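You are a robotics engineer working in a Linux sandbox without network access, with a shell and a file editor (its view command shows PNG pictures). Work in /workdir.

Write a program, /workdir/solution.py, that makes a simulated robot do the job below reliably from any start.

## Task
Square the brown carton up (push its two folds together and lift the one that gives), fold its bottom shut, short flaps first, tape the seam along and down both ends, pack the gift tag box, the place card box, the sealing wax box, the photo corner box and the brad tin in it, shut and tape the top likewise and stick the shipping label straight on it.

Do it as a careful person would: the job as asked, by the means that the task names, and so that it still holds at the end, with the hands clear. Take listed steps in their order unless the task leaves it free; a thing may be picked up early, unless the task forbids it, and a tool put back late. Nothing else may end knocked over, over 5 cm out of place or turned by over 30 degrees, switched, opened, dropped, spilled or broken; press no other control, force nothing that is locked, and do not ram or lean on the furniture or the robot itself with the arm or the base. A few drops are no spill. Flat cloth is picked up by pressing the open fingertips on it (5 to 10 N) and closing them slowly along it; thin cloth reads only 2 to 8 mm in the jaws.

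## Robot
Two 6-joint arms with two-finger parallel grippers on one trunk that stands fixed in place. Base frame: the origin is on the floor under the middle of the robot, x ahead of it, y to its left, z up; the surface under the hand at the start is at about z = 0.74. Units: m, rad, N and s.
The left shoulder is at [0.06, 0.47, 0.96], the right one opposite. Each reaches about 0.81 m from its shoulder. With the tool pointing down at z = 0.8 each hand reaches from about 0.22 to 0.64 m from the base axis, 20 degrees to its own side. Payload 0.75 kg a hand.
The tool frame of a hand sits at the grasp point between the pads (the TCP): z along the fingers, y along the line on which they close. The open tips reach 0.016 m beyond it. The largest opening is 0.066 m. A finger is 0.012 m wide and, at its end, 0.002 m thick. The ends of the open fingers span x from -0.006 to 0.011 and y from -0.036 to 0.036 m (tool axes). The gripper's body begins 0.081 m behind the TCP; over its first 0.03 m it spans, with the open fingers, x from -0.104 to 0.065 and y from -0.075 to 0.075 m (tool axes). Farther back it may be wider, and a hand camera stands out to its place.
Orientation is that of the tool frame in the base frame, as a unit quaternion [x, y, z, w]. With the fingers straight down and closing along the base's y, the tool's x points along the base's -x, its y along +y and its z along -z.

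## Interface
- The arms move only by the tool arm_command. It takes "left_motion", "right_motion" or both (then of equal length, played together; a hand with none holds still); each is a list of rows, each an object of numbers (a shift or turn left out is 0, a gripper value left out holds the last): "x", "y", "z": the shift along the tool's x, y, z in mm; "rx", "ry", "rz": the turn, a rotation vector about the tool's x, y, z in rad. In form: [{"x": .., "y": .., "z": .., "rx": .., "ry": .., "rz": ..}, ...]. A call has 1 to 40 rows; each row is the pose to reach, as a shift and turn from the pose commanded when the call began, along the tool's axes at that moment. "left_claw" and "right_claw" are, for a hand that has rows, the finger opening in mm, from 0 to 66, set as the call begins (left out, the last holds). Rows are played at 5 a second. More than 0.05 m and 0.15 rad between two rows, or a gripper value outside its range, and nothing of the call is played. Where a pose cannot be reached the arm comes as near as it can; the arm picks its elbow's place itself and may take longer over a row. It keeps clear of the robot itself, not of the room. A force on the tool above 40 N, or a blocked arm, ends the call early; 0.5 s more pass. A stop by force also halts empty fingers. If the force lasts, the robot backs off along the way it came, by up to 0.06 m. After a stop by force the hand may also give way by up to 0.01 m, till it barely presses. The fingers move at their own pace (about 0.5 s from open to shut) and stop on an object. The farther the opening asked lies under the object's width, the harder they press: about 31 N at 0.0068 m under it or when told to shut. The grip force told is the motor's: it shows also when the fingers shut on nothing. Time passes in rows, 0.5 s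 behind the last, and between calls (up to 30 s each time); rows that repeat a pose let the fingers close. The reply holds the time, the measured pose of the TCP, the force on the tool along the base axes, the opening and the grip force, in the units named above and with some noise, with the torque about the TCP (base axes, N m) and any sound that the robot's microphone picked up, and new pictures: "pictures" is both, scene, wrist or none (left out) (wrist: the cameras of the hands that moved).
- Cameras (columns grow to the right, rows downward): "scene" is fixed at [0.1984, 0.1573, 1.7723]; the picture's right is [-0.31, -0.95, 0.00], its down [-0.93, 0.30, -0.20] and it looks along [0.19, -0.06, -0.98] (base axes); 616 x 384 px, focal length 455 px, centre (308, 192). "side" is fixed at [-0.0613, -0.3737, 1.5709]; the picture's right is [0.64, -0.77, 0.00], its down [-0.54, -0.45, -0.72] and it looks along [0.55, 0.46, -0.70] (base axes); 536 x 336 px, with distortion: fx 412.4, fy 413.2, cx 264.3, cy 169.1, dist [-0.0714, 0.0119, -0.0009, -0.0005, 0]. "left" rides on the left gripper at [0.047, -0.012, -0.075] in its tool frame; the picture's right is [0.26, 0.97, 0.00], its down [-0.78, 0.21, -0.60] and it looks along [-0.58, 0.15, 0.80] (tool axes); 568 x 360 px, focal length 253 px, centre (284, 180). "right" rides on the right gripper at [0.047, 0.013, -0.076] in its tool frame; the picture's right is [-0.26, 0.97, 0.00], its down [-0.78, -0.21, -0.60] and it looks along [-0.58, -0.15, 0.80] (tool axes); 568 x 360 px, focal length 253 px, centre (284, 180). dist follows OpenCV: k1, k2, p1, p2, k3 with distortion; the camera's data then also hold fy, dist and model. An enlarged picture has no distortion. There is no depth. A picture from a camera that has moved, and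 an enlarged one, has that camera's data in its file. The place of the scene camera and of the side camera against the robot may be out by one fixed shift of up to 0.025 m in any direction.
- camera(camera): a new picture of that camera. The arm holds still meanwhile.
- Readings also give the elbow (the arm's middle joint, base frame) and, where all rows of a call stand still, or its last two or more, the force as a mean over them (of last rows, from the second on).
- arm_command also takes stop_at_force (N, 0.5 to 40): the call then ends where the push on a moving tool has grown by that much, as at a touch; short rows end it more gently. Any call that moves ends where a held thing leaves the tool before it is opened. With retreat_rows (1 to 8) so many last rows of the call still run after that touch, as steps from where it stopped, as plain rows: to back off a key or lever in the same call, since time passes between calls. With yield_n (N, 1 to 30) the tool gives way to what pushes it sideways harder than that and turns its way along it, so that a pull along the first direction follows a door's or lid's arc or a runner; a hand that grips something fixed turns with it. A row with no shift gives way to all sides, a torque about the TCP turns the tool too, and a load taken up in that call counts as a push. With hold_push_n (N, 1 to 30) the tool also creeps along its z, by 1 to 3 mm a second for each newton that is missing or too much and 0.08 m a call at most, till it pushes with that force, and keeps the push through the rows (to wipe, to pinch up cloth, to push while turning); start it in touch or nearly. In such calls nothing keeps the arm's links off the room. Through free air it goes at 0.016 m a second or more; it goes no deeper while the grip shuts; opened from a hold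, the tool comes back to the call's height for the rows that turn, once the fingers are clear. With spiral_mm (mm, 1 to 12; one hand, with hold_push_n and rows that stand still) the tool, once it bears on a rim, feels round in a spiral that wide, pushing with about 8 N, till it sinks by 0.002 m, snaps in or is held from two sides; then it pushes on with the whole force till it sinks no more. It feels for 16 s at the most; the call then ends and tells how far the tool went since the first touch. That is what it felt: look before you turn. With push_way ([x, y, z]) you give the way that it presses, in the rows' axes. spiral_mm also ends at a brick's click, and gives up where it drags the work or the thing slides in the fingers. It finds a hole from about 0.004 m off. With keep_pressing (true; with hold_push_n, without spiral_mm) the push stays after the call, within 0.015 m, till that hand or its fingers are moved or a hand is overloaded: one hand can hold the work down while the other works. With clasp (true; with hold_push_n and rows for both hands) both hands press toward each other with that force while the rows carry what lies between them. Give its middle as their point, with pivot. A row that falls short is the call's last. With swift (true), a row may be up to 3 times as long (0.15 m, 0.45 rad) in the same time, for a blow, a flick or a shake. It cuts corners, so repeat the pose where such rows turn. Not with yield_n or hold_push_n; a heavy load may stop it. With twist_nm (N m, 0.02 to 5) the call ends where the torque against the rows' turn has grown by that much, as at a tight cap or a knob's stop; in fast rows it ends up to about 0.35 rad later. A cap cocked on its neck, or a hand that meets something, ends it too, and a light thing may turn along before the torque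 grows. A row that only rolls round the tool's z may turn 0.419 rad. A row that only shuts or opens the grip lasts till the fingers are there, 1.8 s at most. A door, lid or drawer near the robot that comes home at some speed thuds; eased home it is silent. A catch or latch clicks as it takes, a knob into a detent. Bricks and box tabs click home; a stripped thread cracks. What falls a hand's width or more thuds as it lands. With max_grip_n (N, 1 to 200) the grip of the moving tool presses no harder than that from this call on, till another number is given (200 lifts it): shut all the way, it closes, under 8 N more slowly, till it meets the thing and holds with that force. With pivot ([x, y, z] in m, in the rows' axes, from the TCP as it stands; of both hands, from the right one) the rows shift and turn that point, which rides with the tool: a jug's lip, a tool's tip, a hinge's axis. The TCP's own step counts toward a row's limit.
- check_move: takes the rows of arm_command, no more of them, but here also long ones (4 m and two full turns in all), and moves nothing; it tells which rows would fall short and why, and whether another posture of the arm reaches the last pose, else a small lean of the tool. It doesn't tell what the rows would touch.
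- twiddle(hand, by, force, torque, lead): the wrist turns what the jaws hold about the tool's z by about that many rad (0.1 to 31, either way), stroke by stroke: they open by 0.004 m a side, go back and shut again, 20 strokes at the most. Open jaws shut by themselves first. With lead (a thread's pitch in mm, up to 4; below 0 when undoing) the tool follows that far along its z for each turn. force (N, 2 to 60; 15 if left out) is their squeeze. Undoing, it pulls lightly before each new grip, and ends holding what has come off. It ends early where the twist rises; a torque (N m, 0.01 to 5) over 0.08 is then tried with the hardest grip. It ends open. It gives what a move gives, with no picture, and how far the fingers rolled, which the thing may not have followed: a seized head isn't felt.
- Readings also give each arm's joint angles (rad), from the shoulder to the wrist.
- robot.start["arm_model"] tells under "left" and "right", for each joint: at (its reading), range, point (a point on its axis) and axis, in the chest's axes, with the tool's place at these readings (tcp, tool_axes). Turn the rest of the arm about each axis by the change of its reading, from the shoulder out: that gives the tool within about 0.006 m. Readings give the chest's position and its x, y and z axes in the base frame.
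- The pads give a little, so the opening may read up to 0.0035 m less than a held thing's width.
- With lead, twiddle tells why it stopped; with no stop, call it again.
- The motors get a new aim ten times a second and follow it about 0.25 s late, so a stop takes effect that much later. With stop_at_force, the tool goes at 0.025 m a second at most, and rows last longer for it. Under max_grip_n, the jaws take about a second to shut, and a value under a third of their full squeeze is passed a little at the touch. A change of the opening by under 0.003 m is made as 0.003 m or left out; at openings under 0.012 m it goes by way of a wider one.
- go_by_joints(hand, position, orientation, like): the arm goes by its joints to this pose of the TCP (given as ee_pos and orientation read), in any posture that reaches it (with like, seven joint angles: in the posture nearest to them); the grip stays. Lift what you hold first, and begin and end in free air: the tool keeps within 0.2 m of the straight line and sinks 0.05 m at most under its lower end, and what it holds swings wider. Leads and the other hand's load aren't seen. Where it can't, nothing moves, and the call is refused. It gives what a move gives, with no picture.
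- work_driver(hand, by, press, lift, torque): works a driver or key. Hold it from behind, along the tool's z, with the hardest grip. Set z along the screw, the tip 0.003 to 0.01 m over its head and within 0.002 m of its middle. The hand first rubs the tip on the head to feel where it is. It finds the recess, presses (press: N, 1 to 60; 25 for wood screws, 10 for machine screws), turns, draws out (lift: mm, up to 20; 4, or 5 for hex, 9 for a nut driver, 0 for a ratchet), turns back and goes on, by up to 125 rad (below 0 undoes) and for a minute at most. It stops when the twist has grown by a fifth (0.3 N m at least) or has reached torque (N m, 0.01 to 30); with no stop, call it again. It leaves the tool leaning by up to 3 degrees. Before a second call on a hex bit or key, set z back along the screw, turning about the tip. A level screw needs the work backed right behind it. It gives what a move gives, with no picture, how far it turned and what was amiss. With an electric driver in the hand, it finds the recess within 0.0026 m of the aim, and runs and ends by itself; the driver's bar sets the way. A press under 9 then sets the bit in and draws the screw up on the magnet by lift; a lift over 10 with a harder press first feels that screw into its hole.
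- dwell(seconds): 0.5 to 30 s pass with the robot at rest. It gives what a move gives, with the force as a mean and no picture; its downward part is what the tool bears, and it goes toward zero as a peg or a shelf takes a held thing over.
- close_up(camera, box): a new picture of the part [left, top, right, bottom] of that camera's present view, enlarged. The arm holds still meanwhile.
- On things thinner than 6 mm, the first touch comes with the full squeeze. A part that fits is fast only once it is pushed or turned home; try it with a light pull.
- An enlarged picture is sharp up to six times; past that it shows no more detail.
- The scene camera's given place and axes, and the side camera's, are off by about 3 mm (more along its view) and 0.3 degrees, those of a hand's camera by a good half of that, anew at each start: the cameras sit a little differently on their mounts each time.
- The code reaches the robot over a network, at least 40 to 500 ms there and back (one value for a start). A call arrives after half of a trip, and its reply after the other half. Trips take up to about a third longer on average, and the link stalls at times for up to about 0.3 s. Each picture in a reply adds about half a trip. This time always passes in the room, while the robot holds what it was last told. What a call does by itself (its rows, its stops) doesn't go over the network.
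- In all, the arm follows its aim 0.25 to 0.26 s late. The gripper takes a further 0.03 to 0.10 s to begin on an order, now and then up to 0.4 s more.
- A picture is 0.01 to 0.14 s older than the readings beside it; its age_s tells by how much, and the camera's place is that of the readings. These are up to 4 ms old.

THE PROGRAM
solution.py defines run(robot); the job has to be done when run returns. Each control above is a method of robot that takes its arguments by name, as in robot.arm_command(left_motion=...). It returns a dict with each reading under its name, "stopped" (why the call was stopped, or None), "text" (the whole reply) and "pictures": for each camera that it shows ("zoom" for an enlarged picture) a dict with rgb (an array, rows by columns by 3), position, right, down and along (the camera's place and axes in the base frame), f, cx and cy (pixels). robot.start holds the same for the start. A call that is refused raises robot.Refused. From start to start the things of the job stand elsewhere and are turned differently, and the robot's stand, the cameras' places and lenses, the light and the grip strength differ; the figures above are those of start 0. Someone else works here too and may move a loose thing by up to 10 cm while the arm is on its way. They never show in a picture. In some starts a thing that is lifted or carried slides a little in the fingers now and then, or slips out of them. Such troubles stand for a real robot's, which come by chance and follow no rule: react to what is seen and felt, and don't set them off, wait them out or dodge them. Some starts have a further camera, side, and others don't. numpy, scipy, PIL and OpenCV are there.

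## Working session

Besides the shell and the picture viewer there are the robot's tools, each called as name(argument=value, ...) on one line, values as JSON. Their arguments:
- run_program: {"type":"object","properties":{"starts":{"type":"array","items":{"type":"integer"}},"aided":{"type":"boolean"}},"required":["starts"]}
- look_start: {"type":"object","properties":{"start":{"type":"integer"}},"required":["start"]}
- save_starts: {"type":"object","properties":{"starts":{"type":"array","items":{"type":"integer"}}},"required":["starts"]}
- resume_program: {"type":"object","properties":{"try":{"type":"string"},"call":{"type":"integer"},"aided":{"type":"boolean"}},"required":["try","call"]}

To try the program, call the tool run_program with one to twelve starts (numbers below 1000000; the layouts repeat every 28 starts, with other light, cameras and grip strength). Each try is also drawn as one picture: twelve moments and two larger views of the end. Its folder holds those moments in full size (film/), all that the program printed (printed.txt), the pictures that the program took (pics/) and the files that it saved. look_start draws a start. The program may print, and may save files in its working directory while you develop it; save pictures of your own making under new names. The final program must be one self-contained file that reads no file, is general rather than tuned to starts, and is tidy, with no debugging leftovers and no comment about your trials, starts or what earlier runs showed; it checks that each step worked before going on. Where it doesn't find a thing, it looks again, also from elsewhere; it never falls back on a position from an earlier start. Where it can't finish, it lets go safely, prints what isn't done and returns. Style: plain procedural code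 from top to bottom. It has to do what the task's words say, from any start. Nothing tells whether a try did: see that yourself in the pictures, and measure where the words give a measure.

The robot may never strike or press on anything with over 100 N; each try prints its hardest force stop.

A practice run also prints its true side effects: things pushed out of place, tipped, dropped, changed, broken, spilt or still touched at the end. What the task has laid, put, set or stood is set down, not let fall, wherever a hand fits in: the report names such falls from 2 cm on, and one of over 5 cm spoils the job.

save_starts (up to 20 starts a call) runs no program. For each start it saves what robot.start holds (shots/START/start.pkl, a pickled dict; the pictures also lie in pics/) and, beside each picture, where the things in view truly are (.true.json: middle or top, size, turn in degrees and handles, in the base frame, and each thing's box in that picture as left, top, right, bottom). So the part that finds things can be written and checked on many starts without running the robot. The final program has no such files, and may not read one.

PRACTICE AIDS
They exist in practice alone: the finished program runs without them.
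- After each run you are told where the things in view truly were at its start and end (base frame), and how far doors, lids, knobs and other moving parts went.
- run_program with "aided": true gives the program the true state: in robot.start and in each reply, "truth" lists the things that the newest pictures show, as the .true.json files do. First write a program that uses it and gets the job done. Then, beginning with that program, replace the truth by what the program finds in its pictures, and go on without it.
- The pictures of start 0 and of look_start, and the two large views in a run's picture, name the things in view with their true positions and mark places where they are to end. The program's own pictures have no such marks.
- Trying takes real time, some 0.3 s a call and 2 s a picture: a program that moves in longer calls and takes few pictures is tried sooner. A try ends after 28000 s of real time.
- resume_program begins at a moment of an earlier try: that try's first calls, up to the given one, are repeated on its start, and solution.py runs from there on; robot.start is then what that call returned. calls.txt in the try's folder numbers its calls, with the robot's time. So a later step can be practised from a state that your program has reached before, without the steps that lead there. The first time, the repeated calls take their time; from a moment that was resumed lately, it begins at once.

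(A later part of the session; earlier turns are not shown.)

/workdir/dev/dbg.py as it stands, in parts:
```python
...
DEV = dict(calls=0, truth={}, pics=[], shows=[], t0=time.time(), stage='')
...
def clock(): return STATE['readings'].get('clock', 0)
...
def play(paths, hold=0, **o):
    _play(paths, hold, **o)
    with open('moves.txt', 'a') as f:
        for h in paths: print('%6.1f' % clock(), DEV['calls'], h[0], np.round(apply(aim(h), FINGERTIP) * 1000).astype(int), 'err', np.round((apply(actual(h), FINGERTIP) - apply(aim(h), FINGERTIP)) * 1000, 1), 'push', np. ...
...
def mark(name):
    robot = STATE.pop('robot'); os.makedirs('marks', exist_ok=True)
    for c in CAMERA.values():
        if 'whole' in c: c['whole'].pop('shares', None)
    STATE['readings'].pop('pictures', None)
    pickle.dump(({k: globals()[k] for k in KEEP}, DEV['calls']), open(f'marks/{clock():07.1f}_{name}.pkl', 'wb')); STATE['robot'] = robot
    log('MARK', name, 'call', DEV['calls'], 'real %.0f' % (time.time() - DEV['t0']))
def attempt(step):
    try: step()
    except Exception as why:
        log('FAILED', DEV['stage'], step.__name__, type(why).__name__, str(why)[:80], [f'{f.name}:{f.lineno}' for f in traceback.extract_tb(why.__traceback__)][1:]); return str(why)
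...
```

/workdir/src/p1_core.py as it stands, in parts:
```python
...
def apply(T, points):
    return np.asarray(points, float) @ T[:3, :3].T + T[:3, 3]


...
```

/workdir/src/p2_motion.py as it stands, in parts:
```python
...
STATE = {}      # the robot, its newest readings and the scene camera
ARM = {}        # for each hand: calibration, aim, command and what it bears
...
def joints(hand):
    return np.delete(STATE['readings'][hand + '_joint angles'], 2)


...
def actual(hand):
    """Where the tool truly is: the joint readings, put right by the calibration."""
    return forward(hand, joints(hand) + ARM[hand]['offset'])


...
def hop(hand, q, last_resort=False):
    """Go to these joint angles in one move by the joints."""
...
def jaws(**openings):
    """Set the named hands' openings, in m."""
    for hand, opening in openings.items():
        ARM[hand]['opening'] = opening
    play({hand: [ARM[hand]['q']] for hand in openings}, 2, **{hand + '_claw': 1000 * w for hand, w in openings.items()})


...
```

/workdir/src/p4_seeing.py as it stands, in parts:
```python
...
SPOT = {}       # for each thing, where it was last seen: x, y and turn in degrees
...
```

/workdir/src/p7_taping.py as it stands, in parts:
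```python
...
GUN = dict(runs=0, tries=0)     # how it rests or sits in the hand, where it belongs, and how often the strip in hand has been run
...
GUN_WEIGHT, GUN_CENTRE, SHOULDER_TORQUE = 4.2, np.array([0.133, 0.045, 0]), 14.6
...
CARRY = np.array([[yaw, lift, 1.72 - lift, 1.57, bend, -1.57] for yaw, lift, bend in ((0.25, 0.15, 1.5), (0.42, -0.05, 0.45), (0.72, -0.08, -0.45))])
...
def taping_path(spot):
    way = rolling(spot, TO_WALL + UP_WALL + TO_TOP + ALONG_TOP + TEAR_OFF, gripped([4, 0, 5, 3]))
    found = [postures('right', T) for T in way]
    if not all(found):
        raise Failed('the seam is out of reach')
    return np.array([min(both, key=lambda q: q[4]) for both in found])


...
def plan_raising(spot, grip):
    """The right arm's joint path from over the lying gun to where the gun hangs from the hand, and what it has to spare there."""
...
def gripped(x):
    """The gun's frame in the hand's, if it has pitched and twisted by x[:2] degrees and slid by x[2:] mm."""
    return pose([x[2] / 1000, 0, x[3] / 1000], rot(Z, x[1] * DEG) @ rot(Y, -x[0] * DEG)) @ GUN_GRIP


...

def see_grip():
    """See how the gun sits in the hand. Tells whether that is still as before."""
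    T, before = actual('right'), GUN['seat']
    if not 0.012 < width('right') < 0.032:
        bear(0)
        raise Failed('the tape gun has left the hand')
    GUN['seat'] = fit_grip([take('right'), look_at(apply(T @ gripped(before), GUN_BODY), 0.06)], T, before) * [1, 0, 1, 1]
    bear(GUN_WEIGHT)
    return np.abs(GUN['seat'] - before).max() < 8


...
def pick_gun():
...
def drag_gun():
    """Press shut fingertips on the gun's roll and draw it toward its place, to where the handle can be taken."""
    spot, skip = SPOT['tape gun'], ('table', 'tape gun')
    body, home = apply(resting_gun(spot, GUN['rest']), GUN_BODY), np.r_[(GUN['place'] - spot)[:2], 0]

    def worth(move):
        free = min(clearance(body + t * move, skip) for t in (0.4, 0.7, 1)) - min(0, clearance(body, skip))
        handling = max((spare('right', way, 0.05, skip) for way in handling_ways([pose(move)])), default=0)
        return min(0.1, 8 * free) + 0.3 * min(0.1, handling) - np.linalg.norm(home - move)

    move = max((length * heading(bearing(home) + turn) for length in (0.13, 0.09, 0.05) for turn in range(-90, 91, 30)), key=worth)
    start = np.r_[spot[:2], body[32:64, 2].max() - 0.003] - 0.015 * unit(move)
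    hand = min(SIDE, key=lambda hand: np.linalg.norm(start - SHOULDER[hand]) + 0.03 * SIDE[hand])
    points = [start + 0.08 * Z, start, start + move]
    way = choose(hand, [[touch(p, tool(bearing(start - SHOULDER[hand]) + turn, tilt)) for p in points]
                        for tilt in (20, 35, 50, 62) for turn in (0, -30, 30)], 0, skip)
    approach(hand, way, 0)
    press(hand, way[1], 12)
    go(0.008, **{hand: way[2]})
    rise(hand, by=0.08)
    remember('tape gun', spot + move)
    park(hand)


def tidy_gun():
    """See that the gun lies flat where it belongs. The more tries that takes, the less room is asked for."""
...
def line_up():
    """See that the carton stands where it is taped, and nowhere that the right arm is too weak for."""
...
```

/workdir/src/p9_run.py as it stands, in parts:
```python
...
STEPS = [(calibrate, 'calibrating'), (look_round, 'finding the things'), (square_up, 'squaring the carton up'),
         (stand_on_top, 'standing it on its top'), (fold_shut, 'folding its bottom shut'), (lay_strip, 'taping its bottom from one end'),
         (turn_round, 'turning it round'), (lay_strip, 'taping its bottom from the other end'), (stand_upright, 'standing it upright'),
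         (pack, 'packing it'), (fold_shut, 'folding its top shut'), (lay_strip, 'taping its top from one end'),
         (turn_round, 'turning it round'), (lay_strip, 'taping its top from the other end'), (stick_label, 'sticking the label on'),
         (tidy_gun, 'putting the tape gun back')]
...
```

```bash
cd /workdir && sed -i 's/    press(hand, way\[1\], 12)/    press(hand, way[1], 9)/; s/body\[32:64, 2\].max() - 0.003\]/body[32:64, 2].max() - 0.002]/' src/p7_taping.py && for f in runs/1[2-7]*/log.txt; do grep -B4 "gun has left the hand\|gun has slid" $f | grep "STOP\|FAILED" | sed -E 's/stopped.*the held thing.* r \[/ r [/; s/FAILED [a-z_0-9]+ [a-z_]+ Failed the tape gun has//; s/:[0-9]+//g; s/see_grip//g' | tr -d "'," | tr '\n' ' ' | sed "s|^|${f:5:13} |" | cut -c1-230 | grep . ; done; ls -d runs/1[2-7]* | wc -l
```

```text
128_start56/l 1485  left the hand [lay_strip put_gun_back  ] 
128_start78/l  996  slid in the hand [lay_strip pick_gun check_grip] 
128_start81/l  328  slid in the hand [lay_strip pick_gun check_grip] 1682  slid in the hand [lay_strip pick_gun check_grip] 1755 STOP arm_command  r [ 448 -363 1062] F[-1  1  0] 1760  left the hand [lay_strip put_gun_back  ] 
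132_start56/l  667  slid in the hand [tidy_gun pick_gun check_grip] 
149_start89/l 1374 STOP go_by_joints  r [ 378 -238 1039] F[ 1 -1 -5] 1375  left the hand [lay_strip put_gun_back  ] 
151_start101/  266  slid in the hand [lay_strip pick_gun check_grip] 1115  slid in the hand [lay_strip pick_gun check_grip] 
151_start105/  309  slid in the hand [lay_strip pick_gun check_grip] 
157_start106/  902 STOP go_by_joints  r [ 567 -193 1182] F[ 5  2 -2]  908  left the hand [lay_strip run_tape check_grip  ] 
157_start107/  303 STOP arm_command  r [ 309 -264  812] F[-5 -3  0]  311  left the hand [lay_strip pick_gun check_grip  ] 
162_start120/  945  slid in the hand [lay_strip pick_gun check_grip] 
167_start167/  963  left the hand [lay_strip run_tape check_grip  ] 
167_start168/ 1085  slid in the hand [lay_strip pick_gun check_grip] 
173_start171/  297 STOP arm_command  r [ 438 -196  936] F[-1  0  0]  300  left the hand [lay_strip pick_gun check_grip  ] 
173_start192/  995 STOP go_by_joints  r [ 418 -219 1042] F[ 2 -1 -5]  996  left the hand [lay_strip put_gun_back  ] 
129
```

```bash
cd /workdir && cat > tmp/drop.py <<'EOF'
def experiment():
    rng = np.random.default_rng(int(abs(joints('left')).sum() * 1e4) + SEED)
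    def tries(step):
        for _ in range(6):
            if not attempt(step): return True
            for _ in range(3):
                if not attempt(let_go): break
    if not SPOT:
        for step, _ in STEPS[:5]:
            DEV['stage'] = step.__name__
            if not tries(step): return
    else:
        DEV['stage'] = 'redo'; log('RESULT', tries(tidy_gun)); return
    out = []
    for k in range(7):
        if clock() > 1500: break
        DEV['stage'] = 'drop%d' % k
        def ready(): tidy_gun(); line_up(); pick_gun()
        if not tries(ready): out.append('unready'); break
        path = taping_path(SPOT['carton'])
        kind = rng.choice(list('ABBBCD'))
        if kind == 'A':
            hop('right', CARRY[1]); hop('right', CARRY[0]); a, b = CARRY[0], plan_raising(GUN['place'], gripped(GUN['seat']))[0][-1][-1]
            if b[3] < 0: a, b = CARRY[0], CARRY[1]
        elif kind == 'B':
            i = rng.integers(2)
            if i == 0: hop('right', CARRY[1])
            a, b = CARRY[i + 1], CARRY[i]
        elif kind == 'C': a, b = CARRY[2], path[0]
        else: a, b = CARRY[2], path[-1] - [0, 0.15, 0, 0, 0, 0]
        f = rng.uniform(0.1, 0.9); hop('right', a + f * (b - a))
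        end = (a, b)[rng.integers(2)]; q = ARM['right']['q']; n = max(1, min(5, int(np.abs(end - q).max() / 0.11)))
        log('DROP', kind, round(f, 2), np.round(apply(actual('right') @ gripped(GUN['seat']), GUN_CENTRE) * 1000).astype(int))
        try: play({'right': [q + (end - q) * min(1, 0.11 * (j + 1) / np.abs(end - q).max()) for j in range(n)]}, right_claw=34)
        except Failed as e: log('drop stop', e)
        attempt(lambda: jaws(right=0.04)); attempt(lambda: jaws(right=0)); attempt(see_grip)
        for _ in range(3):
            if not attempt(let_go): break
        STATE['next'] = 5; mark('drop%d' % k); t0 = clock()
        ok = tries(tidy_gun)
        t = DEV['truth'].get('blue tape gun', {})
        log('RESULT', k, kind, ok, int(clock() - t0)); out.append('%s%d' % (kind, clock() - t0) if ok else kind + 'STUCK')
        if not ok: break
    print('DROPS', out)
_l = log
def log(*a):
    if str(a[0]) == 'FAILED': a = ('Failed',) + a[1:]
    _l(*a)
EOF
(echo "SEED = 0"; cat tmp/drop.py) > tmp/extra.py && ./mk && python3 -c "import solution"
```

```text
(no output)
```

run_program(starts=[120,121,122,123,124,125,126,127,128,129,130,131], aided=true)

```text
start 120: the program ran to its end; ended at 1365 s after 664 calls; force stops 0; side effects: none; picture: runs/175_start120/film.png
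truly, at the start (base frame, m): brown carton middle [0.48, 0.19, 0.742], turned -90.0 degrees; gift tag box middle [0.57, 0.49, 0.759], turned -93.0 degrees; brown carton inside top [0.438, 0.19, 0.818], turned -90.0 degrees; place card box middle [0.57, 0.4, 0.76], turned -87.0 degrees; sealing wax box middle [0.435, 0.49, 0.757], turned -87.0 degrees; photo corner box middle [0.46, 0.4, 0.758], turned -93.0 degrees; brad tin middle [0.38, 0.4, 0.756], turned -90.0 degrees; shipping label middle [0.464, -0.325, 0.815], turned -90.0 degrees; brown carton back bottom flap middle [0.394, 0.04, 0.751], turned to 0.0 degrees (shut 90.0, open 0.0); brown carton back wall middle [0.48, 0.04, 0.751], turned to 178.0 degrees (shut 90.0, open 0.0); brown carton front bottom flap middle [0.394, 0.19, 0.742], turned to 0.0 degrees (shut 90.0, open 0.0); order tray middle [0.485, 0.445, 0.745], turned -90.0 degrees; brown carton left bottom flap middle [0.398, 0.225, 0.748], turned to 0.0 degrees (shut 90.0, open 0.0); blue tape gun middle [0.496, -0.164, 0.769], turned 0.0 degrees; brown carton back top flap middle [0.567, 0.04, 0.751], turned to 0.0 degrees (shut 90.0, open 0.0); brown carton left wall middle [0.48, 0.225, 0.748], turned to 2.0 degrees (shut 90.0, open 0.0)
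truly, at the end (base frame, m): brown carton middle [0.296, 0.111, 0.864], turned -86.0 degrees; gift tag box middle [0.57, 0.49, 0.759], turned -93.0 degrees; brown carton inside top [0.373, 0.116, 0.906], turned -86.0 degrees; place card box middle [0.57, 0.4, 0.76], turned -87.0 degrees; sealing wax box middle [0.435, 0.49, 0.757], turned -87.0 degrees; photo corner box middle [0.46, 0.4, 0.758], turned -93.0 degrees; brad tin middle [0.38, 0.4, 0.756], turned -90.0 degrees; shipping label middle [0.464, -0.325, 0.815], turned -90.0 degrees; order tray middle [0.485, 0.445, 0.745], turned -90.0 degrees
truly, parts that move: brown carton back bottom flap turns from 90 (shut) to 0 (open) degrees: 0 at the start, -1.5 to 90.6 on the way, 44.8 at the end; brown carton back wall turns from 90 (shut) to 0 (open) degrees: 178 at the start, 53.3 to 178 on the way, 92.6 at the end; brown carton front bottom flap turns from 90 (shut) to 0 (open) degrees: 0 at the start, -1.4 to 90.4 on the way, 44.4 at the end; brown carton left bottom flap turns from 90 (shut) to 0 (open) degrees: 0 at the start, 0 to 162.2 on the way, 93.5 at the end; brown carton back top flap turns from 90 (shut) to 0 (open) degrees: 0 at the start, 0 to 1.9 on the way, 0.9 at the end; brown carton left wall turns from 90 (shut) to 0 (open) degrees: 2 at the start, 2 to 126.7 on the way, 87.4 at the end; brown carton front top flap turns from 90 (shut) to 0 (open) degrees: 0 at the start, 0 to 0.5 on the way, 0.5 at the end; brown carton left top flap turns from 90 (shut) to 0 (open) degrees: 0 at the start, -0.1 to 0 on the way, -0.1 at the end
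DROPS ['B156', 'BSTUCK']

start 121: the program ran to its end; ended at 1552 s after 814 calls; force stops 0; side effects: order tape gun was dropped, not set down; picture: runs/175_start121/film.png
truly, at the start (base frame, m): brown carton middle [0.45, 0.024, 0.742], turned -93.0 degrees; gift tag box middle [0.578, 0.337, 0.759], turned -92.0 degrees; brown carton inside top [0.408, 0.027, 0.818], turned -93.0 degrees; place card box middle [0.579, 0.247, 0.76], turned -86.0 degrees; sealing wax box middle [0.443, 0.334, 0.757], turned -86.0 degrees; photo corner box middle [0.469, 0.245, 0.758], turned -92.0 degrees; brad tin middle [0.389, 0.243, 0.756], turned -89.0 degrees; shipping label middle [0.456, -0.488, 0.815], turned -110.0 degrees; order tray middle [0.493, 0.29, 0.745], turned -89.0 degrees; brown carton left bottom flap middle [0.37, 0.064, 0.748], turned to 0.0 degrees (shut 90.0, open 0.0); brown carton left wall middle [0.452, 0.06, 0.748], turned to 2.0 degrees (shut 90.0, open 0.0); brown carton back bottom flap middle [0.356, -0.12, 0.751], turned to 0.0 degrees (shut 90.0, open 0.0); brown carton front bottom flap middle [0.364, 0.029, 0.742], turned to 0.0 degrees (shut 90.0, open 0.0); brown carton left top flap middle [0.535, 0.055, 0.748], turned to 0.0 degrees (shut 90.0, open 0.0); brown carton back wall middle [0.442, -0.125, 0.751], turned to 178.0 degrees (shut 90.0, open 0.0); brown carton front top flap middle [0.536, 0.02, 0.742], turned to 0.0 degrees (shut 90.0, open 0.0)
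truly, at the end (base frame, m): brown carton middle [0.285, -0.037, 0.864], turned -88.0 degrees; gift tag box middle [0.578, 0.337, 0.759], turned -92.0 degrees; brown carton inside top [0.362, -0.035, 0.906], turned -88.0 degrees; place card box middle [0.579, 0.247, 0.76], turned -86.0 degrees; sealing wax box middle [0.443, 0.334, 0.757], turned -86.0 degrees; photo corner box middle [0.469, 0.245, 0.758], turned -92.0 degrees; brad tin middle [0.389, 0.243, 0.756], turned -89.0 degrees; shipping label middle [0.442, -0.486, 0.815], turned -101.0 degrees; label feeder middle [0.468, -0.491, 0.777], turned -101.0 degrees
truly, parts that move: brown carton left bottom flap turns from 90 (shut) to 0 (open) degrees: 0 at the start, 0 to 163.7 on the way, 96.5 at the end; brown carton left wall turns from 90 (shut) to 0 (open) degrees: 2 at the start, 2 to 124.3 on the way, 87.4 at the end; brown carton back bottom flap turns from 90 (shut) to 0 (open) degrees: 0 at the start, -1.5 to 90.5 on the way, 45.2 at the end; brown carton front bottom flap turns from 90 (shut) to 0 (open) degrees: 0 at the start, -1.4 to 90.5 on the way, 44.9 at the end; brown carton left top flap turns from 90 (shut) to 0 (open) degrees: 0 at the start, 0 to 0.1 on the way, 0.1 at the end; brown carton back wall turns from 90 (shut) to 0 (open) degrees: 178 at the start, 55.7 to 178 on the way, 92.6 at the end; brown carton front top flap turns from 90 (shut) to 0 (open) degrees: 0 at the start, -0.1 to 0.5 on the way, 0.1 at the end; brown carton back top flap turns from 90 (shut) to 0 (open) degrees: 0 at the start, 0 to 2.1 on the way, 1 at the end
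DROPS ['C139', 'C131', 'B149', 'B102', 'B204', 'D133']

start 122: the program ran to its end; ended at 1740 s after 815 calls; force stops 0; side effects: order carton is still touched; picture: runs/175_start122/film.png
truly, at the start (base frame, m): brown carton middle [0.494, 0.116, 0.742], turned -87.0 degrees; gift tag box middle [0.609, 0.429, 0.759], turned -90.0 degrees; brown carton inside top [0.452, 0.114, 0.818], turned -87.0 degrees; place card box middle [0.615, 0.339, 0.76], turned -84.0 degrees; sealing wax box middle [0.475, 0.421, 0.757], turned -84.0 degrees; photo corner box middle [0.505, 0.333, 0.758], turned -90.0 degrees; brad tin middle [0.425, 0.328, 0.756], turned -87.0 degrees; shipping label middle [0.566, -0.38, 0.815], turned -105.0 degrees; brown carton back bottom flap middle [0.415, -0.038, 0.751], turned to 0.0 degrees (shut 90.0, open 0.0); brown carton front bottom flap middle [0.408, 0.112, 0.742], turned to 0.0 degrees (shut 90.0, open 0.0); brown carton back wall middle [0.501, -0.034, 0.751], turned to 178.0 degrees (shut 90.0, open 0.0); brown carton left bottom flap middle [0.411, 0.147, 0.748], turned to 0.0 degrees (shut 90.0, open 0.0); brown carton left wall middle [0.493, 0.151, 0.748], turned to 2.0 degrees (shut 90.0, open 0.0); blue tape gun middle [0.506, -0.221, 0.769], turned 3.0 degrees; order tray middle [0.527, 0.379, 0.745], turned -87.0 degrees; brown carton back top flap middle [0.587, -0.03, 0.751], turned to 0.0 degrees (shut 90.0, open 0.0)
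truly, at the end (base frame, m): brown carton middle [0.204, 0.06, 0.796], turned -90.0 degrees; gift tag box middle [0.609, 0.429, 0.759], turned -90.0 degrees; place card box middle [0.615, 0.339, 0.76], turned -84.0 degrees; sealing wax box middle [0.475, 0.421, 0.757], turned -84.0 degrees; photo corner box middle [0.505, 0.333, 0.758], turned -90.0 degrees; brad tin middle [0.425, 0.328, 0.756], turned -87.0 degrees; shipping label middle [0.564, -0.384, 0.815], turned -99.0 degrees
truly, parts that move: brown carton back bottom flap turns from 90 (shut) to 0 (open) degrees: 0 at the start, -1.5 to 90.5 on the way, 44.8 at the end; brown carton front bottom flap turns from 90 (shut) to 0 (open) degrees: 0 at the start, -1.4 to 90.4 on the way, 44.1 at the end; brown carton back wall turns from 90 (shut) to 0 (open) degrees: 178 at the start, 55.1 to 178 on the way, 92.6 at the end; brown carton left bottom flap turns from 90 (shut) to 0 (open) degrees: 0 at the start, 0 to 161.1 on the way, 94.9 at the end; brown carton left wall turns from 90 (shut) to 0 (open) degrees: 2 at the start, 2 to 124.9 on the way, 87.4 at the end; brown carton back top flap turns from 90 (shut) to 0 (open) degrees: 0 at the start, 0 to 1.8 on the way, 0.8 at the end; brown carton front top flap turns from 90 (shut) to 0 (open) degrees: 0 at the start, 0 to 1 on the way, 0.6 at the end; brown carton left top flap turns from 90 (shut) to 0 (open) degrees: 0 at the start, 0 to 0.6 on the way, 0.6 at the end
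DROPS ['C225', 'BSTUCK']

start 123: the program ran to its end; ended at 1237 s after 580 calls; force stops 1, the hardest at 52 N; side effects: order tape gun was dropped, not set down; picture: runs/175_start123/film.png
truly, at the start (base frame, m): brown carton middle [0.43, 0.09, 0.742], turned -90.0 degrees; gift tag box middle [0.304, 0.262, 0.759], turned 87.0 degrees; brown carton inside top [0.388, 0.09, 0.818], turned -90.0 degrees; place card box middle [0.304, 0.352, 0.76], turned 93.0 degrees; sealing wax box middle [0.439, 0.262, 0.757], turned 93.0 degrees; photo corner box middle [0.414, 0.352, 0.758], turned 87.0 degrees; brad tin middle [0.494, 0.352, 0.756], turned 90.0 degrees; shipping label middle [0.369, -0.461, 0.815], turned -60.0 degrees; brown carton back bottom flap middle [0.344, -0.06, 0.751], turned to 0.0 degrees (shut 90.0, open 0.0); brown carton back wall middle [0.43, -0.06, 0.751], turned to 178.0 degrees (shut 90.0, open 0.0); brown carton front bottom flap middle [0.344, 0.09, 0.742], turned to 0.0 degrees (shut 90.0, open 0.0); brown carton left bottom flap middle [0.348, 0.125, 0.748], turned to 0.0 degrees (shut 90.0, open 0.0); brown carton back top flap middle [0.517, -0.06, 0.751], turned to 0.0 degrees (shut 90.0, open 0.0); brown carton left wall middle [0.43, 0.125, 0.748], turned to 2.0 degrees (shut 90.0, open 0.0); brown carton front top flap middle [0.517, 0.09, 0.742], turned to 0.0 degrees (shut 90.0, open 0.0); order tray middle [0.389, 0.307, 0.745], turned 90.0 degrees
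truly, at the end (base frame, m): brown carton middle [0.295, -0.075, 0.864], turned -48.0 degrees; gift tag box middle [0.304, 0.262, 0.759], turned 87.0 degrees; brown carton inside top [0.352, -0.023, 0.906], turned -48.0 degrees; place card box middle [0.304, 0.352, 0.76], turned 93.0 degrees; sealing wax box middle [0.439, 0.262, 0.757], turned 93.0 degrees; photo corner box middle [0.414, 0.352, 0.758], turned 87.0 degrees; brad tin middle [0.494, 0.352, 0.756], turned 90.0 degrees; shipping label middle [0.369, -0.461, 0.815], turned -60.0 degrees; label feeder middle [0.391, -0.448, 0.777], turned -60.0 degrees
truly, parts that move: brown carton back bottom flap turns from 90 (shut) to 0 (open) degrees: 0 at the start, -1.5 to 90.7 on the way, 45.3 at the end; brown carton back wall turns from 90 (shut) to 0 (open) degrees: 178 at the start, 52.3 to 178 on the way, 92.6 at the end; brown carton front bottom flap turns from 90 (shut) to 0 (open) degrees: 0 at the start, -1.4 to 90.7 on the way, 45.1 at the end; brown carton left bottom flap turns from 90 (shut) to 0 (open) degrees: 0 at the start, 0 to 160.7 on the way, 101.9 at the end; brown carton back top flap turns from 90 (shut) to 0 (open) degrees: 0 at the start, 0 to 1.8 on the way, 1.2 at the end; brown carton left wall turns from 90 (shut) to 0 (open) degrees: 2 at the start, 2 to 127.7 on the way, 87.4 at the end; brown carton front top flap turns from 90 (shut) to 0 (open) degrees: 0 at the start, 0 to 0.7 on the way, 0.7 at the end; brown carton left top flap turns from 90 (shut) to 0 (open) degrees: 0 at the start, 0 to 1.1 on the way, 1 at the end
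DROPS ['D26', 'C135', 'BSTUCK']

start 124: the program ran to its end; ended at 1053 s after 451 calls; force stops 0; side effects: none; picture: runs/175_start124/film.png
truly, at the start (base frame, m): gift tag box middle [0.519, 0.372, 0.759], turned -93.0 degrees; brown carton inside top [0.403, 0.099, 0.818], turned -105.0 degrees; place card box middle [0.519, 0.282, 0.76], turned -87.0 degrees; sealing wax box middle [0.384, 0.373, 0.757], turned -87.0 degrees; photo corner box middle [0.409, 0.282, 0.758], turned -93.0 degrees; brad tin middle [0.329, 0.283, 0.756], turned -90.0 degrees; shipping label middle [0.341, -0.436, 0.815], turned -102.0 degrees; brown carton back bottom flap middle [0.32, -0.034, 0.751], turned to 0.0 degrees (shut 90.0, open 0.0); brown carton back wall middle [0.404, -0.056, 0.751], turned to 178.0 degrees (shut 90.0, open 0.0); brown carton back top flap middle [0.487, -0.079, 0.751], turned to 0.0 degrees (shut 90.0, open 0.0); brown carton front bottom flap middle [0.36, 0.111, 0.742], turned to 0.0 degrees (shut 90.0, open 0.0); brown carton left bottom flap middle [0.373, 0.144, 0.748], turned to 0.0 degrees (shut 90.0, open 0.0); brown carton left wall middle [0.452, 0.122, 0.748], turned to 2.0 degrees (shut 90.0, open 0.0); order tray middle [0.434, 0.327, 0.745], turned -90.0 degrees; brown carton front top flap middle [0.526, 0.065, 0.742], turned to 0.0 degrees (shut 90.0, open 0.0); brown carton left top flap middle [0.532, 0.1, 0.748], turned to 0.0 degrees (shut 90.0, open 0.0)
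truly, at the end (base frame, m): brown carton middle [0.332, 0.081, 0.864], turned -87.0 degrees; gift tag box middle [0.519, 0.372, 0.759], turned -93.0 degrees; place card box middle [0.519, 0.282, 0.76], turned -87.0 degrees; sealing wax box middle [0.384, 0.373, 0.757], turned -87.0 degrees; photo corner box middle [0.409, 0.282, 0.758], turned -93.0 degrees; brad tin middle [0.329, 0.283, 0.756], turned -90.0 degrees; shipping label middle [0.341, -0.436, 0.815], turned -102.0 degrees; label feeder middle [0.366, -0.441, 0.777], turned -102.0 degrees
truly, parts that move: brown carton back bottom flap turns from 90 (shut) to 0 (open) degrees: 0 at the start, -1.5 to 90.5 on the way, 45.3 at the end; brown carton back wall turns from 90 (shut) to 0 (open) degrees: 178 at the start, 55.8 to 178 on the way, 92.6 at the end; brown carton back top flap turns from 90 (shut) to 0 (open) degrees: 0 at the start, 0 to 2.1 on the way, 1.2 at the end; brown carton front bottom flap turns from 90 (shut) to 0 (open) degrees: 0 at the start, -1.4 to 89.3 on the way, 44.5 at the end; brown carton left bottom flap turns from 90 (shut) to 0 (open) degrees: 0 at the start, 0 to 161.3 on the way, 93.6 at the end; brown carton left wall turns from 90 (shut) to 0 (open) degrees: 2 at the start, 2 to 124.2 on the way, 87.4 at the end; brown carton front top flap turns from 90 (shut) to 0 (open) degrees: 0 at the start, 0 to 0.9 on the way, 0.8 at the end; brown carton left top flap turns from 90 (shut) to 0 (open) degrees: 0 at the start, 0 to 0 on the way, -0 at the end
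DROPS ['BSTUCK']

start 125: the program ran to its end; ended at 802 s after 455 calls; force stops 6, the hardest at 55 N; side effects: none; picture: runs/175_start125/film.png
truly, at the start (base frame, m): brown carton middle [0.48, 0.09, 0.742], turned -90.0 degrees; gift tag box middle [0.57, 0.39, 0.759], turned -93.0 degrees; brown carton inside top [0.438, 0.09, 0.818], turned -90.0 degrees; place card box middle [0.57, 0.3, 0.76], turned -87.0 degrees; sealing wax box middle [0.435, 0.39, 0.757], turned -87.0 degrees; photo corner box middle [0.46, 0.3, 0.758], turned -93.0 degrees; brad tin middle [0.38, 0.3, 0.756], turned -90.0 degrees; shipping label middle [0.464, -0.425, 0.815], turned -90.0 degrees; order tray middle [0.485, 0.345, 0.745], turned -90.0 degrees; brown carton back bottom flap middle [0.394, -0.06, 0.751], turned to 0.0 degrees (shut 90.0, open 0.0); brown carton front bottom flap middle [0.394, 0.09, 0.742], turned to 0.0 degrees (shut 90.0, open 0.0); brown carton left bottom flap middle [0.398, 0.125, 0.748], turned to 0.0 degrees (shut 90.0, open 0.0); brown carton back wall middle [0.481, -0.06, 0.751], turned to 178.0 degrees (shut 90.0, open 0.0); teal t-shirt middle [0.68, 0.573, 0.776], its own corners (two of the hem, then the upper outer ends) [[0.685, 0.494, 0.745], [0.677, 0.566, 0.745], [0.779, 0.623, 0.745], [0.604, 0.518, 0.745]], the middle of its top edge [0.703, 0.657, 0.749], 20% lying open; brown carton left wall middle [0.48, 0.125, 0.748], turned to 2.0 degrees (shut 90.0, open 0.0); washing tub middle [0.69, 0.57, 0.775], turned 0.0 degrees
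truly, at the end (base frame, m): brown carton middle [0.391, 0.013, 0.864], turned -88.0 degrees; gift tag box middle [0.57, 0.39, 0.759], turned -93.0 degrees; brown carton inside top [0.468, 0.015, 0.906], turned -88.0 degrees; place card box middle [0.57, 0.3, 0.76], turned -87.0 degrees; sealing wax box middle [0.435, 0.39, 0.757], turned -87.0 degrees; photo corner box middle [0.46, 0.3, 0.758], turned -93.0 degrees; brad tin middle [0.38, 0.3, 0.756], turned -90.0 degrees; shipping label middle [0.464, -0.425, 0.815], turned -90.0 degrees; label feeder middle [0.49, -0.425, 0.777], turned -90.0 degrees
truly, parts that move: brown carton back bottom flap turns from 90 (shut) to 0 (open) degrees: 0 at the start, -1.5 to 90.5 on the way, 44.3 at the end; brown carton front bottom flap turns from 90 (shut) to 0 (open) degrees: 0 at the start, -1.4 to 90.4 on the way, 44.4 at the end; brown carton left bottom flap turns from 90 (shut) to 0 (open) degrees: 0 at the start, 0 to 163.1 on the way, 95 at the end; brown carton back wall turns from 90 (shut) to 0 (open) degrees: 178 at the start, 53.9 to 178 on the way, 92.6 at the end; brown carton left wall turns from 90 (shut) to 0 (open) degrees: 2 at the start, 2 to 126.1 on the way, 87.4 at the end; brown carton back top flap turns from 90 (shut) to 0 (open) degrees: 0 at the start, 0 to 0.9 on the way, 0.9 at the end; brown carton front top flap turns from 90 (shut) to 0 (open) degrees: 0 at the start, 0 to 1 on the way, 0.8 at the end; brown carton left top flap turns from 90 (shut) to 0 (open) degrees: 0 at the start, 0 to 0 on the way, -0 at the end
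DROPS ['A151', 'CSTUCK']

start 126: the program ran to its end; ended at 714 s after 361 calls; force stops 0; side effects: none; picture: runs/175_start126/film.png
truly, at the start (base frame, m): gift tag box middle [0.52, 0.44, 0.759], turned -93.0 degrees; brown carton inside top [0.424, 0.157, 0.818], turned -83.0 degrees; place card box middle [0.52, 0.35, 0.76], turned -87.0 degrees; sealing wax box middle [0.385, 0.44, 0.757], turned -87.0 degrees; photo corner box middle [0.41, 0.35, 0.758], turned -93.0 degrees; brad tin middle [0.33, 0.35, 0.756], turned -90.0 degrees; shipping label middle [0.448, -0.367, 0.815], turned -113.0 degrees; brown carton back bottom flap middle [0.399, 0.003, 0.751], turned to 0.0 degrees (shut 90.0, open 0.0); brown carton front bottom flap middle [0.38, 0.152, 0.742], turned to 0.0 degrees (shut 90.0, open 0.0); brown carton back wall middle [0.484, 0.014, 0.751], turned to 178.0 degrees (shut 90.0, open 0.0); brown carton left bottom flap middle [0.379, 0.187, 0.748], turned to 0.0 degrees (shut 90.0, open 0.0); brown carton right wall middle [0.489, -0.021, 0.744], turned to 2.0 degrees (shut 90.0, open 0.0); blue tape gun middle [0.418, -0.193, 0.769], turned -5.0 degrees; brown carton left wall middle [0.461, 0.197, 0.748], turned to 2.0 degrees (shut 90.0, open 0.0); order tray middle [0.435, 0.395, 0.745], turned -90.0 degrees; brown carton back top flap middle [0.57, 0.025, 0.751], turned to 0.0 degrees (shut 90.0, open 0.0)
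truly, at the end (base frame, m): brown carton middle [0.258, 0.065, 0.864], turned -54.0 degrees; gift tag box middle [0.52, 0.44, 0.759], turned -93.0 degrees; brown carton inside top [0.32, 0.11, 0.906], turned -54.0 degrees; place card box middle [0.52, 0.35, 0.76], turned -87.0 degrees; sealing wax box middle [0.385, 0.44, 0.757], turned -87.0 degrees; photo corner box middle [0.41, 0.35, 0.758], turned -93.0 degrees; brad tin middle [0.33, 0.35, 0.756], turned -90.0 degrees; shipping label middle [0.448, -0.367, 0.815], turned -113.0 degrees; teal t-shirt middle [0.63, 0.623, 0.776], its own corners (two of the hem, then the upper outer ends) [[0.635, 0.544, 0.745], [0.627, 0.616, 0.745], [0.729, 0.673, 0.745], [0.554, 0.568, 0.745]], the middle of its top edge [0.653, 0.707, 0.749], 20% lying open; order tray middle [0.435, 0.395, 0.745], turned -90.0 degrees
truly, parts that move: brown carton back bottom flap turns from 90 (shut) to 0 (open) degrees: 0 at the start, -1.5 to 90.6 on the way, 42.4 at the end; brown carton front bottom flap turns from 90 (shut) to 0 (open) degrees: 0 at the start, -1.4 to 90.6 on the way, 45 at the end; brown carton back wall turns from 90 (shut) to 0 (open) degrees: 178 at the start, 53.2 to 178 on the way, 92.6 at the end; brown carton left bottom flap turns from 90 (shut) to 0 (open) degrees: 0 at the start, 0 to 161.1 on the way, 97.6 at the end; brown carton right wall turns from 90 (shut) to 0 (open) degrees: 2 at the start, 2 to 126.8 on the way, 87.4 at the end; brown carton left wall turns from 90 (shut) to 0 (open) degrees: 2 at the start, 2 to 126.8 on the way, 87.4 at the end; brown carton back top flap turns from 90 (shut) to 0 (open) degrees: 0 at the start, 0 to 2 on the way, 1.2 at the end; brown carton right top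 flap turns from 90 (shut) to 0 (open) degrees: -0 at the start, -0 to 0.1 on the way, 0 at the end
DROPS ['DSTUCK']

start 127: the program ran to its end; ended at 1578 s after 724 calls; force stops 0; side effects: order tape gun was dropped, not set down; picture: runs/175_start127/film.png
truly, at the start (base frame, m): brown carton middle [0.436, 0.148, 0.742], turned -90.0 degrees; gift tag box middle [0.518, 0.432, 0.759], turned -94.0 degrees; brown carton inside top [0.394, 0.148, 0.818], turned -90.0 degrees; place card box middle [0.517, 0.342, 0.76], turned -88.0 degrees; sealing wax box middle [0.383, 0.433, 0.757], turned -88.0 degrees; photo corner box middle [0.407, 0.343, 0.758], turned -94.0 degrees; brad tin middle [0.327, 0.344, 0.756], turned -91.0 degrees; shipping label middle [0.365, -0.387, 0.815], turned -82.0 degrees; brown carton back bottom flap middle [0.35, -0.002, 0.751], turned to 0.0 degrees (shut 90.0, open 0.0); brown carton back wall middle [0.436, -0.002, 0.751], turned to 178.0 degrees (shut 90.0, open 0.0); brown carton front bottom flap middle [0.349, 0.148, 0.742], turned to 0.0 degrees (shut 90.0, open 0.0); order tray middle [0.432, 0.388, 0.745], turned -91.0 degrees; brown carton left bottom flap middle [0.353, 0.183, 0.748], turned to 0.0 degrees (shut 90.0, open 0.0); brown carton back top flap middle [0.522, -0.001, 0.751], turned to 0.0 degrees (shut 90.0, open 0.0); blue tape gun middle [0.413, -0.232, 0.769], turned 2.0 degrees; brown carton left wall middle [0.436, 0.183, 0.748], turned to 2.0 degrees (shut 90.0, open 0.0)
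truly, at the end (base frame, m): brown carton middle [0.234, 0.143, 0.864], turned -86.0 degrees; gift tag box middle [0.518, 0.432, 0.759], turned -94.0 degrees; brown carton inside top [0.31, 0.148, 0.906], turned -86.0 degrees; place card box middle [0.517, 0.342, 0.76], turned -88.0 degrees; sealing wax box middle [0.383, 0.433, 0.757], turned -88.0 degrees; photo corner box middle [0.407, 0.343, 0.758], turned -94.0 degrees; brad tin middle [0.327, 0.344, 0.756], turned -91.0 degrees; shipping label middle [0.365, -0.387, 0.815], turned -82.0 degrees; label feeder middle [0.391, -0.383, 0.777], turned -82.0 degrees
truly, parts that move: brown carton back bottom flap turns from 90 (shut) to 0 (open) degrees: 0 at the start, -1.5 to 90.4 on the way, 44.2 at the end; brown carton back wall turns from 90 (shut) to 0 (open) degrees: 178 at the start, 53.2 to 178 on the way, 92.6 at the end; brown carton front bottom flap turns from 90 (shut) to 0 (open) degrees: 0 at the start, -1.4 to 90.4 on the way, 45.2 at the end; brown carton left bottom flap turns from 90 (shut) to 0 (open) degrees: 0 at the start, 0 to 162.6 on the way, 92.4 at the end; brown carton back top flap turns from 90 (shut) to 0 (open) degrees: 0 at the start, 0 to 2.1 on the way, 0.8 at the end; brown carton left wall turns from 90 (shut) to 0 (open) degrees: 2 at the start, 2 to 126.8 on the way, 87.4 at the end; brown carton front top flap turns from 90 (shut) to 0 (open) degrees: 0 at the start, -0.3 to 0.7 on the way, 0.2 at the end; brown carton left top flap turns from 90 (shut) to 0 (open) degrees: 0 at the start, 0 to 0 on the way, -0 at the end
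DROPS ['B113', 'B111', 'B228', 'BSTUCK']

start 128: the program ran to its end; ended at 1227 s after 549 calls; force stops 0; side effects: gift napkin was pushed out of place; picture: runs/175_start128/film.png
truly, at the start (base frame, m): brown carton middle [0.471, 0.147, 0.742], turned -109.0 degrees; gift tag box middle [0.514, 0.437, 0.759], turned -91.0 degrees; brown carton inside top [0.431, 0.16, 0.818], turned -109.0 degrees; place card box middle [0.517, 0.347, 0.76], turned -85.0 degrees; sealing wax box middle [0.379, 0.432, 0.757], turned -85.0 degrees; photo corner box middle [0.407, 0.343, 0.758], turned -91.0 degrees; brad tin middle [0.327, 0.341, 0.756], turned -88.0 degrees; shipping label middle [0.396, -0.366, 0.815], turned -87.0 degrees; brown carton back bottom flap middle [0.341, 0.032, 0.751], turned to 0.0 degrees (shut 90.0, open 0.0); brown carton right bottom flap middle [0.333, -0.002, 0.744], turned to -0.0 degrees (shut 90.0, open 0.0); brown carton back wall middle [0.423, 0.005, 0.751], turned to 178.0 degrees (shut 90.0, open 0.0); brown carton right wall middle [0.411, -0.029, 0.744], turned to 2.0 degrees (shut 90.0, open 0.0); brown carton front bottom flap middle [0.389, 0.174, 0.742], turned to 0.0 degrees (shut 90.0, open 0.0); brown carton back top flap middle [0.504, -0.023, 0.751], turned to 0.0 degrees (shut 90.0, open 0.0); brown carton left bottom flap middle [0.404, 0.206, 0.748], turned to 0.0 degrees (shut 90.0, open 0.0); blue tape gun middle [0.408, -0.208, 0.769], turned 6.0 degrees
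truly, at the end (base frame, m): brown carton middle [0.288, 0.003, 0.864], turned -49.0 degrees; gift tag box middle [0.514, 0.437, 0.759], turned -91.0 degrees; brown carton inside top [0.346, 0.053, 0.906], turned -49.0 degrees; place card box middle [0.517, 0.347, 0.76], turned -85.0 degrees; sealing wax box middle [0.379, 0.432, 0.757], turned -85.0 degrees; photo corner box middle [0.407, 0.343, 0.758], turned -91.0 degrees; brad tin middle [0.327, 0.341, 0.756], turned -88.0 degrees; shipping label middle [0.396, -0.366, 0.815], turned -87.0 degrees; label feeder middle [0.422, -0.364, 0.777], turned -87.0 degrees
truly, parts that move: brown carton back bottom flap turns from 90 (shut) to 0 (open) degrees: 0 at the start, -1.5 to 90.7 on the way, 45.8 at the end; brown carton right bottom flap turns from 90 (shut) to 0 (open) degrees: -0 at the start, -0 to 165.9 on the way, 106.3 at the end; brown carton back wall turns from 90 (shut) to 0 (open) degrees: 178 at the start, 55.4 to 178 on the way, 92.7 at the end; brown carton right wall turns from 90 (shut) to 0 (open) degrees: 2 at the start, 2 to 124.6 on the way, 87.3 at the end; brown carton front bottom flap turns from 90 (shut) to 0 (open) degrees: 0 at the start, -1.3 to 90.8 on the way, 45.7 at the end; brown carton back top flap turns from 90 (shut) to 0 (open) degrees: 0 at the start, 0 to 2 on the way, 2 at the end; brown carton left bottom flap turns from 90 (shut) to 0 (open) degrees: 0 at the start, 0 to 162 on the way, 105.8 at the end; brown carton left wall turns from 90 (shut) to 0 (open) degrees: 2 at the start, 2 to 124.6 on the way, 87.3 at the end
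DROPS ['B78', 'CSTUCK']

start 129: the program ran to its end; ended at 1070 s after 467 calls; force stops 6, the hardest at 51 N; side effects: none; picture: runs/175_start129/film.png
truly, at the start (base frame, m): brown carton middle [0.487, 0.052, 0.742], turned -121.0 degrees; gift tag box middle [0.566, 0.382, 0.759], turned -91.0 degrees; brown carton inside top [0.451, 0.074, 0.818], turned -121.0 degrees; place card box middle [0.569, 0.292, 0.76], turned -85.0 degrees; sealing wax box middle [0.431, 0.377, 0.757], turned -85.0 degrees; photo corner box middle [0.459, 0.288, 0.758], turned -91.0 degrees; brad tin middle [0.379, 0.285, 0.756], turned -88.0 degrees; shipping label middle [0.474, -0.436, 0.815], turned -90.0 degrees; order tray middle [0.482, 0.334, 0.745], turned -88.0 degrees; brown carton back bottom flap middle [0.336, -0.032, 0.751], turned to 0.0 degrees (shut 90.0, open 0.0); brown carton right bottom flap middle [0.321, -0.064, 0.744], turned to -0.0 degrees (shut 90.0, open 0.0); brown carton back wall middle [0.41, -0.077, 0.751], turned to 178.0 degrees (shut 90.0, open 0.0); brown carton back top flap middle [0.484, -0.121, 0.751], turned to 0.0 degrees (shut 90.0, open 0.0); brown carton left bottom flap middle [0.434, 0.124, 0.748], turned to 0.0 degrees (shut 90.0, open 0.0); brown carton front bottom flap middle [0.413, 0.096, 0.742], turned to 0.0 degrees (shut 90.0, open 0.0); teal t-shirt middle [0.681, 0.573, 0.776], its own corners (two of the hem, then the upper outer ends) [[0.685, 0.494, 0.745], [0.677, 0.566, 0.745], [0.779, 0.622, 0.745], [0.604, 0.518, 0.745]], the middle of its top edge [0.704, 0.657, 0.749], 20% lying open
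truly, at the end (base frame, m): brown carton middle [0.354, 0.001, 0.864], turned -87.0 degrees; gift tag box middle [0.566, 0.382, 0.759], turned -91.0 degrees; brown carton inside top [0.431, 0.005, 0.906], turned -87.0 degrees; place card box middle [0.569, 0.292, 0.76], turned -85.0 degrees; sealing wax box middle [0.431, 0.377, 0.757], turned -85.0 degrees; photo corner box middle [0.459, 0.288, 0.758], turned -91.0 degrees; brad tin middle [0.379, 0.285, 0.756], turned -88.0 degrees; shipping label middle [0.474, -0.436, 0.815], turned -90.0 degrees; label feeder middle [0.5, -0.436, 0.777], turned -90.0 degrees
truly, parts that move: brown carton back bottom flap turns from 90 (shut) to 0 (open) degrees: 0 at the start, -1.5 to 90.4 on the way, 45.6 at the end; brown carton right bottom flap turns from 90 (shut) to 0 (open) degrees: -0 at the start, -0 to 163.8 on the way, 94.2 at the end; brown carton back wall turns from 90 (shut) to 0 (open) degrees: 178 at the start, 56.2 to 178 on the way, 92.6 at the end; brown carton back top flap turns from 90 (shut) to 0 (open) degrees: 0 at the start, 0 to 2.1 on the way, 0.6 at the end; brown carton left bottom flap turns from 90 (shut) to 0 (open) degrees: 0 at the start, 0 to 158.9 on the way, 93.3 at the end; brown carton front bottom flap turns from 90 (shut) to 0 (open) degrees: 0 at the start, -1.4 to 90.4 on the way, 45.4 at the end; brown carton left wall turns from 90 (shut) to 0 (open) degrees: 2 at the start, 2 to 123.8 on the way, 87.4 at the end; brown carton front top flap turns from 90 (shut) to 0 (open) degrees: 0 at the start, -1.1 to 0.5 on the way, -0.4 at the end
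DROPS ['B317', 'CSTUCK']

start 130: the program ran to its end; ended at 1382 s after 562 calls; force stops 0; side effects: none; picture: runs/175_start130/film.png
truly, at the start (base frame, m): gift tag box middle [0.343, 0.289, 0.759], turned 85.0 degrees; brown carton inside top [0.38, 0.085, 0.818], turned -113.0 degrees; place card box middle [0.347, 0.379, 0.76], turned 91.0 degrees; sealing wax box middle [0.478, 0.284, 0.757], turned 91.0 degrees; photo corner box middle [0.456, 0.375, 0.758], turned 85.0 degrees; brad tin middle [0.536, 0.372, 0.756], turned 88.0 degrees; shipping label middle [0.39, -0.417, 0.815], turned -109.0 degrees; order tray middle [0.43, 0.331, 0.745], turned 88.0 degrees; brown carton back bottom flap middle [0.281, -0.037, 0.751], turned to 0.0 degrees (shut 90.0, open 0.0); teal t-shirt middle [0.63, 0.573, 0.776], its own corners (two of the hem, then the upper outer ends) [[0.635, 0.494, 0.745], [0.627, 0.566, 0.745], [0.729, 0.623, 0.745], [0.554, 0.518, 0.745]], the middle of its top edge [0.653, 0.657, 0.749], 20% lying open; brown carton back wall middle [0.361, -0.07, 0.751], turned to 178.0 degrees (shut 90.0, open 0.0); washing tub middle [0.64, 0.57, 0.775], turned 0.0 degrees; brown carton back top flap middle [0.441, -0.103, 0.751], turned to 0.0 degrees (shut 90.0, open 0.0); brown carton front bottom flap middle [0.339, 0.102, 0.742], turned to 0.0 degrees (shut 90.0, open 0.0); brown carton left bottom flap middle [0.356, 0.133, 0.748], turned to 0.0 degrees (shut 90.0, open 0.0); brown carton left wall middle [0.432, 0.101, 0.748], turned to 2.0 degrees (shut 90.0, open 0.0)
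truly, at the end (base frame, m): brown carton middle [0.311, 0.089, 0.864], turned -87.0 degrees; gift tag box middle [0.343, 0.289, 0.759], turned 85.0 degrees; brown carton inside top [0.388, 0.092, 0.906], turned -87.0 degrees; place card box middle [0.347, 0.379, 0.76], turned 91.0 degrees; sealing wax box middle [0.478, 0.284, 0.757], turned 91.0 degrees; photo corner box middle [0.456, 0.375, 0.758], turned 85.0 degrees; brad tin middle [0.536, 0.372, 0.756], turned 88.0 degrees; shipping label middle [0.392, -0.42, 0.815], turned -111.0 degrees; label feeder middle [0.416, -0.429, 0.777], turned -111.0 degrees
truly, parts that move: brown carton back bottom flap turns from 90 (shut) to 0 (open) degrees: 0 at the start, -1.5 to 90.4 on the way, 45.7 at the end; brown carton back wall turns from 90 (shut) to 0 (open) degrees: 178 at the start, 57.3 to 178 on the way, 92.6 at the end; brown carton back top flap turns from 90 (shut) to 0 (open) degrees: 0 at the start, 0 to 2.1 on the way, 0.9 at the end; brown carton front bottom flap turns from 90 (shut) to 0 (open) degrees: 0 at the start, -1.4 to 90.4 on the way, 45.6 at the end; brown carton left bottom flap turns from 90 (shut) to 0 (open) degrees: 0 at the start, 0 to 172 on the way, 94.7 at the end; brown carton left wall turns from 90 (shut) to 0 (open) degrees: 2 at the start, 2 to 122.7 on the way, 87.4 at the end; brown carton front top flap turns from 90 (shut) to 0 (open) degrees: 0 at the start, 0 to 0.7 on the way, 0.5 at the end; brown carton left top flap turns from 90 (shut) to 0 (open) degrees: 0 at the start, 0 to 0 on the way, -0 at the end
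DROPS ['D136', 'CSTUCK']

start 131: the program ran to its end; ended at 1292 s after 601 calls; force stops 1, the hardest at 40 N; side effects: none; picture: runs/175_start131/film.png
truly, at the start (base frame, m): brown carton middle [0.495, -0.027, 0.742], turned -82.0 degrees; gift tag box middle [0.62, 0.29, 0.759], turned -93.0 degrees; brown carton inside top [0.453, -0.033, 0.818], turned -82.0 degrees; place card box middle [0.62, 0.2, 0.76], turned -87.0 degrees; sealing wax box middle [0.485, 0.29, 0.757], turned -87.0 degrees; photo corner box middle [0.51, 0.2, 0.758], turned -93.0 degrees; brad tin middle [0.43, 0.2, 0.756], turned -90.0 degrees; shipping label middle [0.486, -0.547, 0.815], turned -97.0 degrees; brown carton front bottom flap middle [0.409, -0.039, 0.742], turned to 0.0 degrees (shut 90.0, open 0.0); brown carton left bottom flap middle [0.408, -0.004, 0.748], turned to 0.0 degrees (shut 90.0, open 0.0); brown carton back bottom flap middle [0.43, -0.187, 0.751], turned to 0.0 degrees (shut 90.0, open 0.0); brown carton right bottom flap middle [0.439, -0.222, 0.744], turned to -0.0 degrees (shut 90.0, open 0.0); brown carton left wall middle [0.49, 0.008, 0.748], turned to 2.0 degrees (shut 90.0, open 0.0); brown carton back wall middle [0.516, -0.175, 0.751], turned to 178.0 degrees (shut 90.0, open 0.0); brown carton right wall middle [0.521, -0.21, 0.744], turned to 2.0 degrees (shut 90.0, open 0.0); order tray middle [0.535, 0.245, 0.745], turned -90.0 degrees
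truly, at the end (base frame, m): brown carton middle [0.316, -0.082, 0.86], turned -88.0 degrees; gift tag box middle [0.62, 0.29, 0.759], turned -93.0 degrees; brown carton inside top [0.392, -0.08, 0.904], turned -88.0 degrees; place card box middle [0.62, 0.2, 0.76], turned -87.0 degrees; sealing wax box middle [0.485, 0.29, 0.757], turned -87.0 degrees; photo corner box middle [0.51, 0.2, 0.758], turned -93.0 degrees; brad tin middle [0.43, 0.2, 0.756], turned -90.0 degrees; shipping label middle [0.486, -0.547, 0.815], turned -97.0 degrees; label feeder middle [0.512, -0.55, 0.777], turned -97.0 degrees
truly, parts that move: brown carton front bottom flap turns from 90 (shut) to 0 (open) degrees: 0 at the start, -1.3 to 90.9 on the way, 45.3 at the end; brown carton left bottom flap turns from 90 (shut) to 0 (open) degrees: 0 at the start, 0 to 168.5 on the way, 104.3 at the end; brown carton back bottom flap turns from 90 (shut) to 0 (open) degrees: 0 at the start, -1.3 to 90.9 on the way, 45.2 at the end; brown carton right bottom flap turns from 90 (shut) to 0 (open) degrees: -0 at the start, -0 to 172 on the way, 104.4 at the end; brown carton left wall turns from 90 (shut) to 0 (open) degrees: 2 at the start, 2 to 125.8 on the way, 87.3 at the end; brown carton back wall turns from 90 (shut) to 0 (open) degrees: 178 at the start, 54.2 to 178 on the way, 92.7 at the end; brown carton right wall turns from 90 (shut) to 0 (open) degrees: 2 at the start, 2 to 125.8 on the way, 87.3 at the end; brown carton left top flap turns from 90 (shut) to 0 (open) degrees: 0 at the start, 0 to 0 on the way, 0 at the end
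DROPS ['D73', 'DSTUCK']
```

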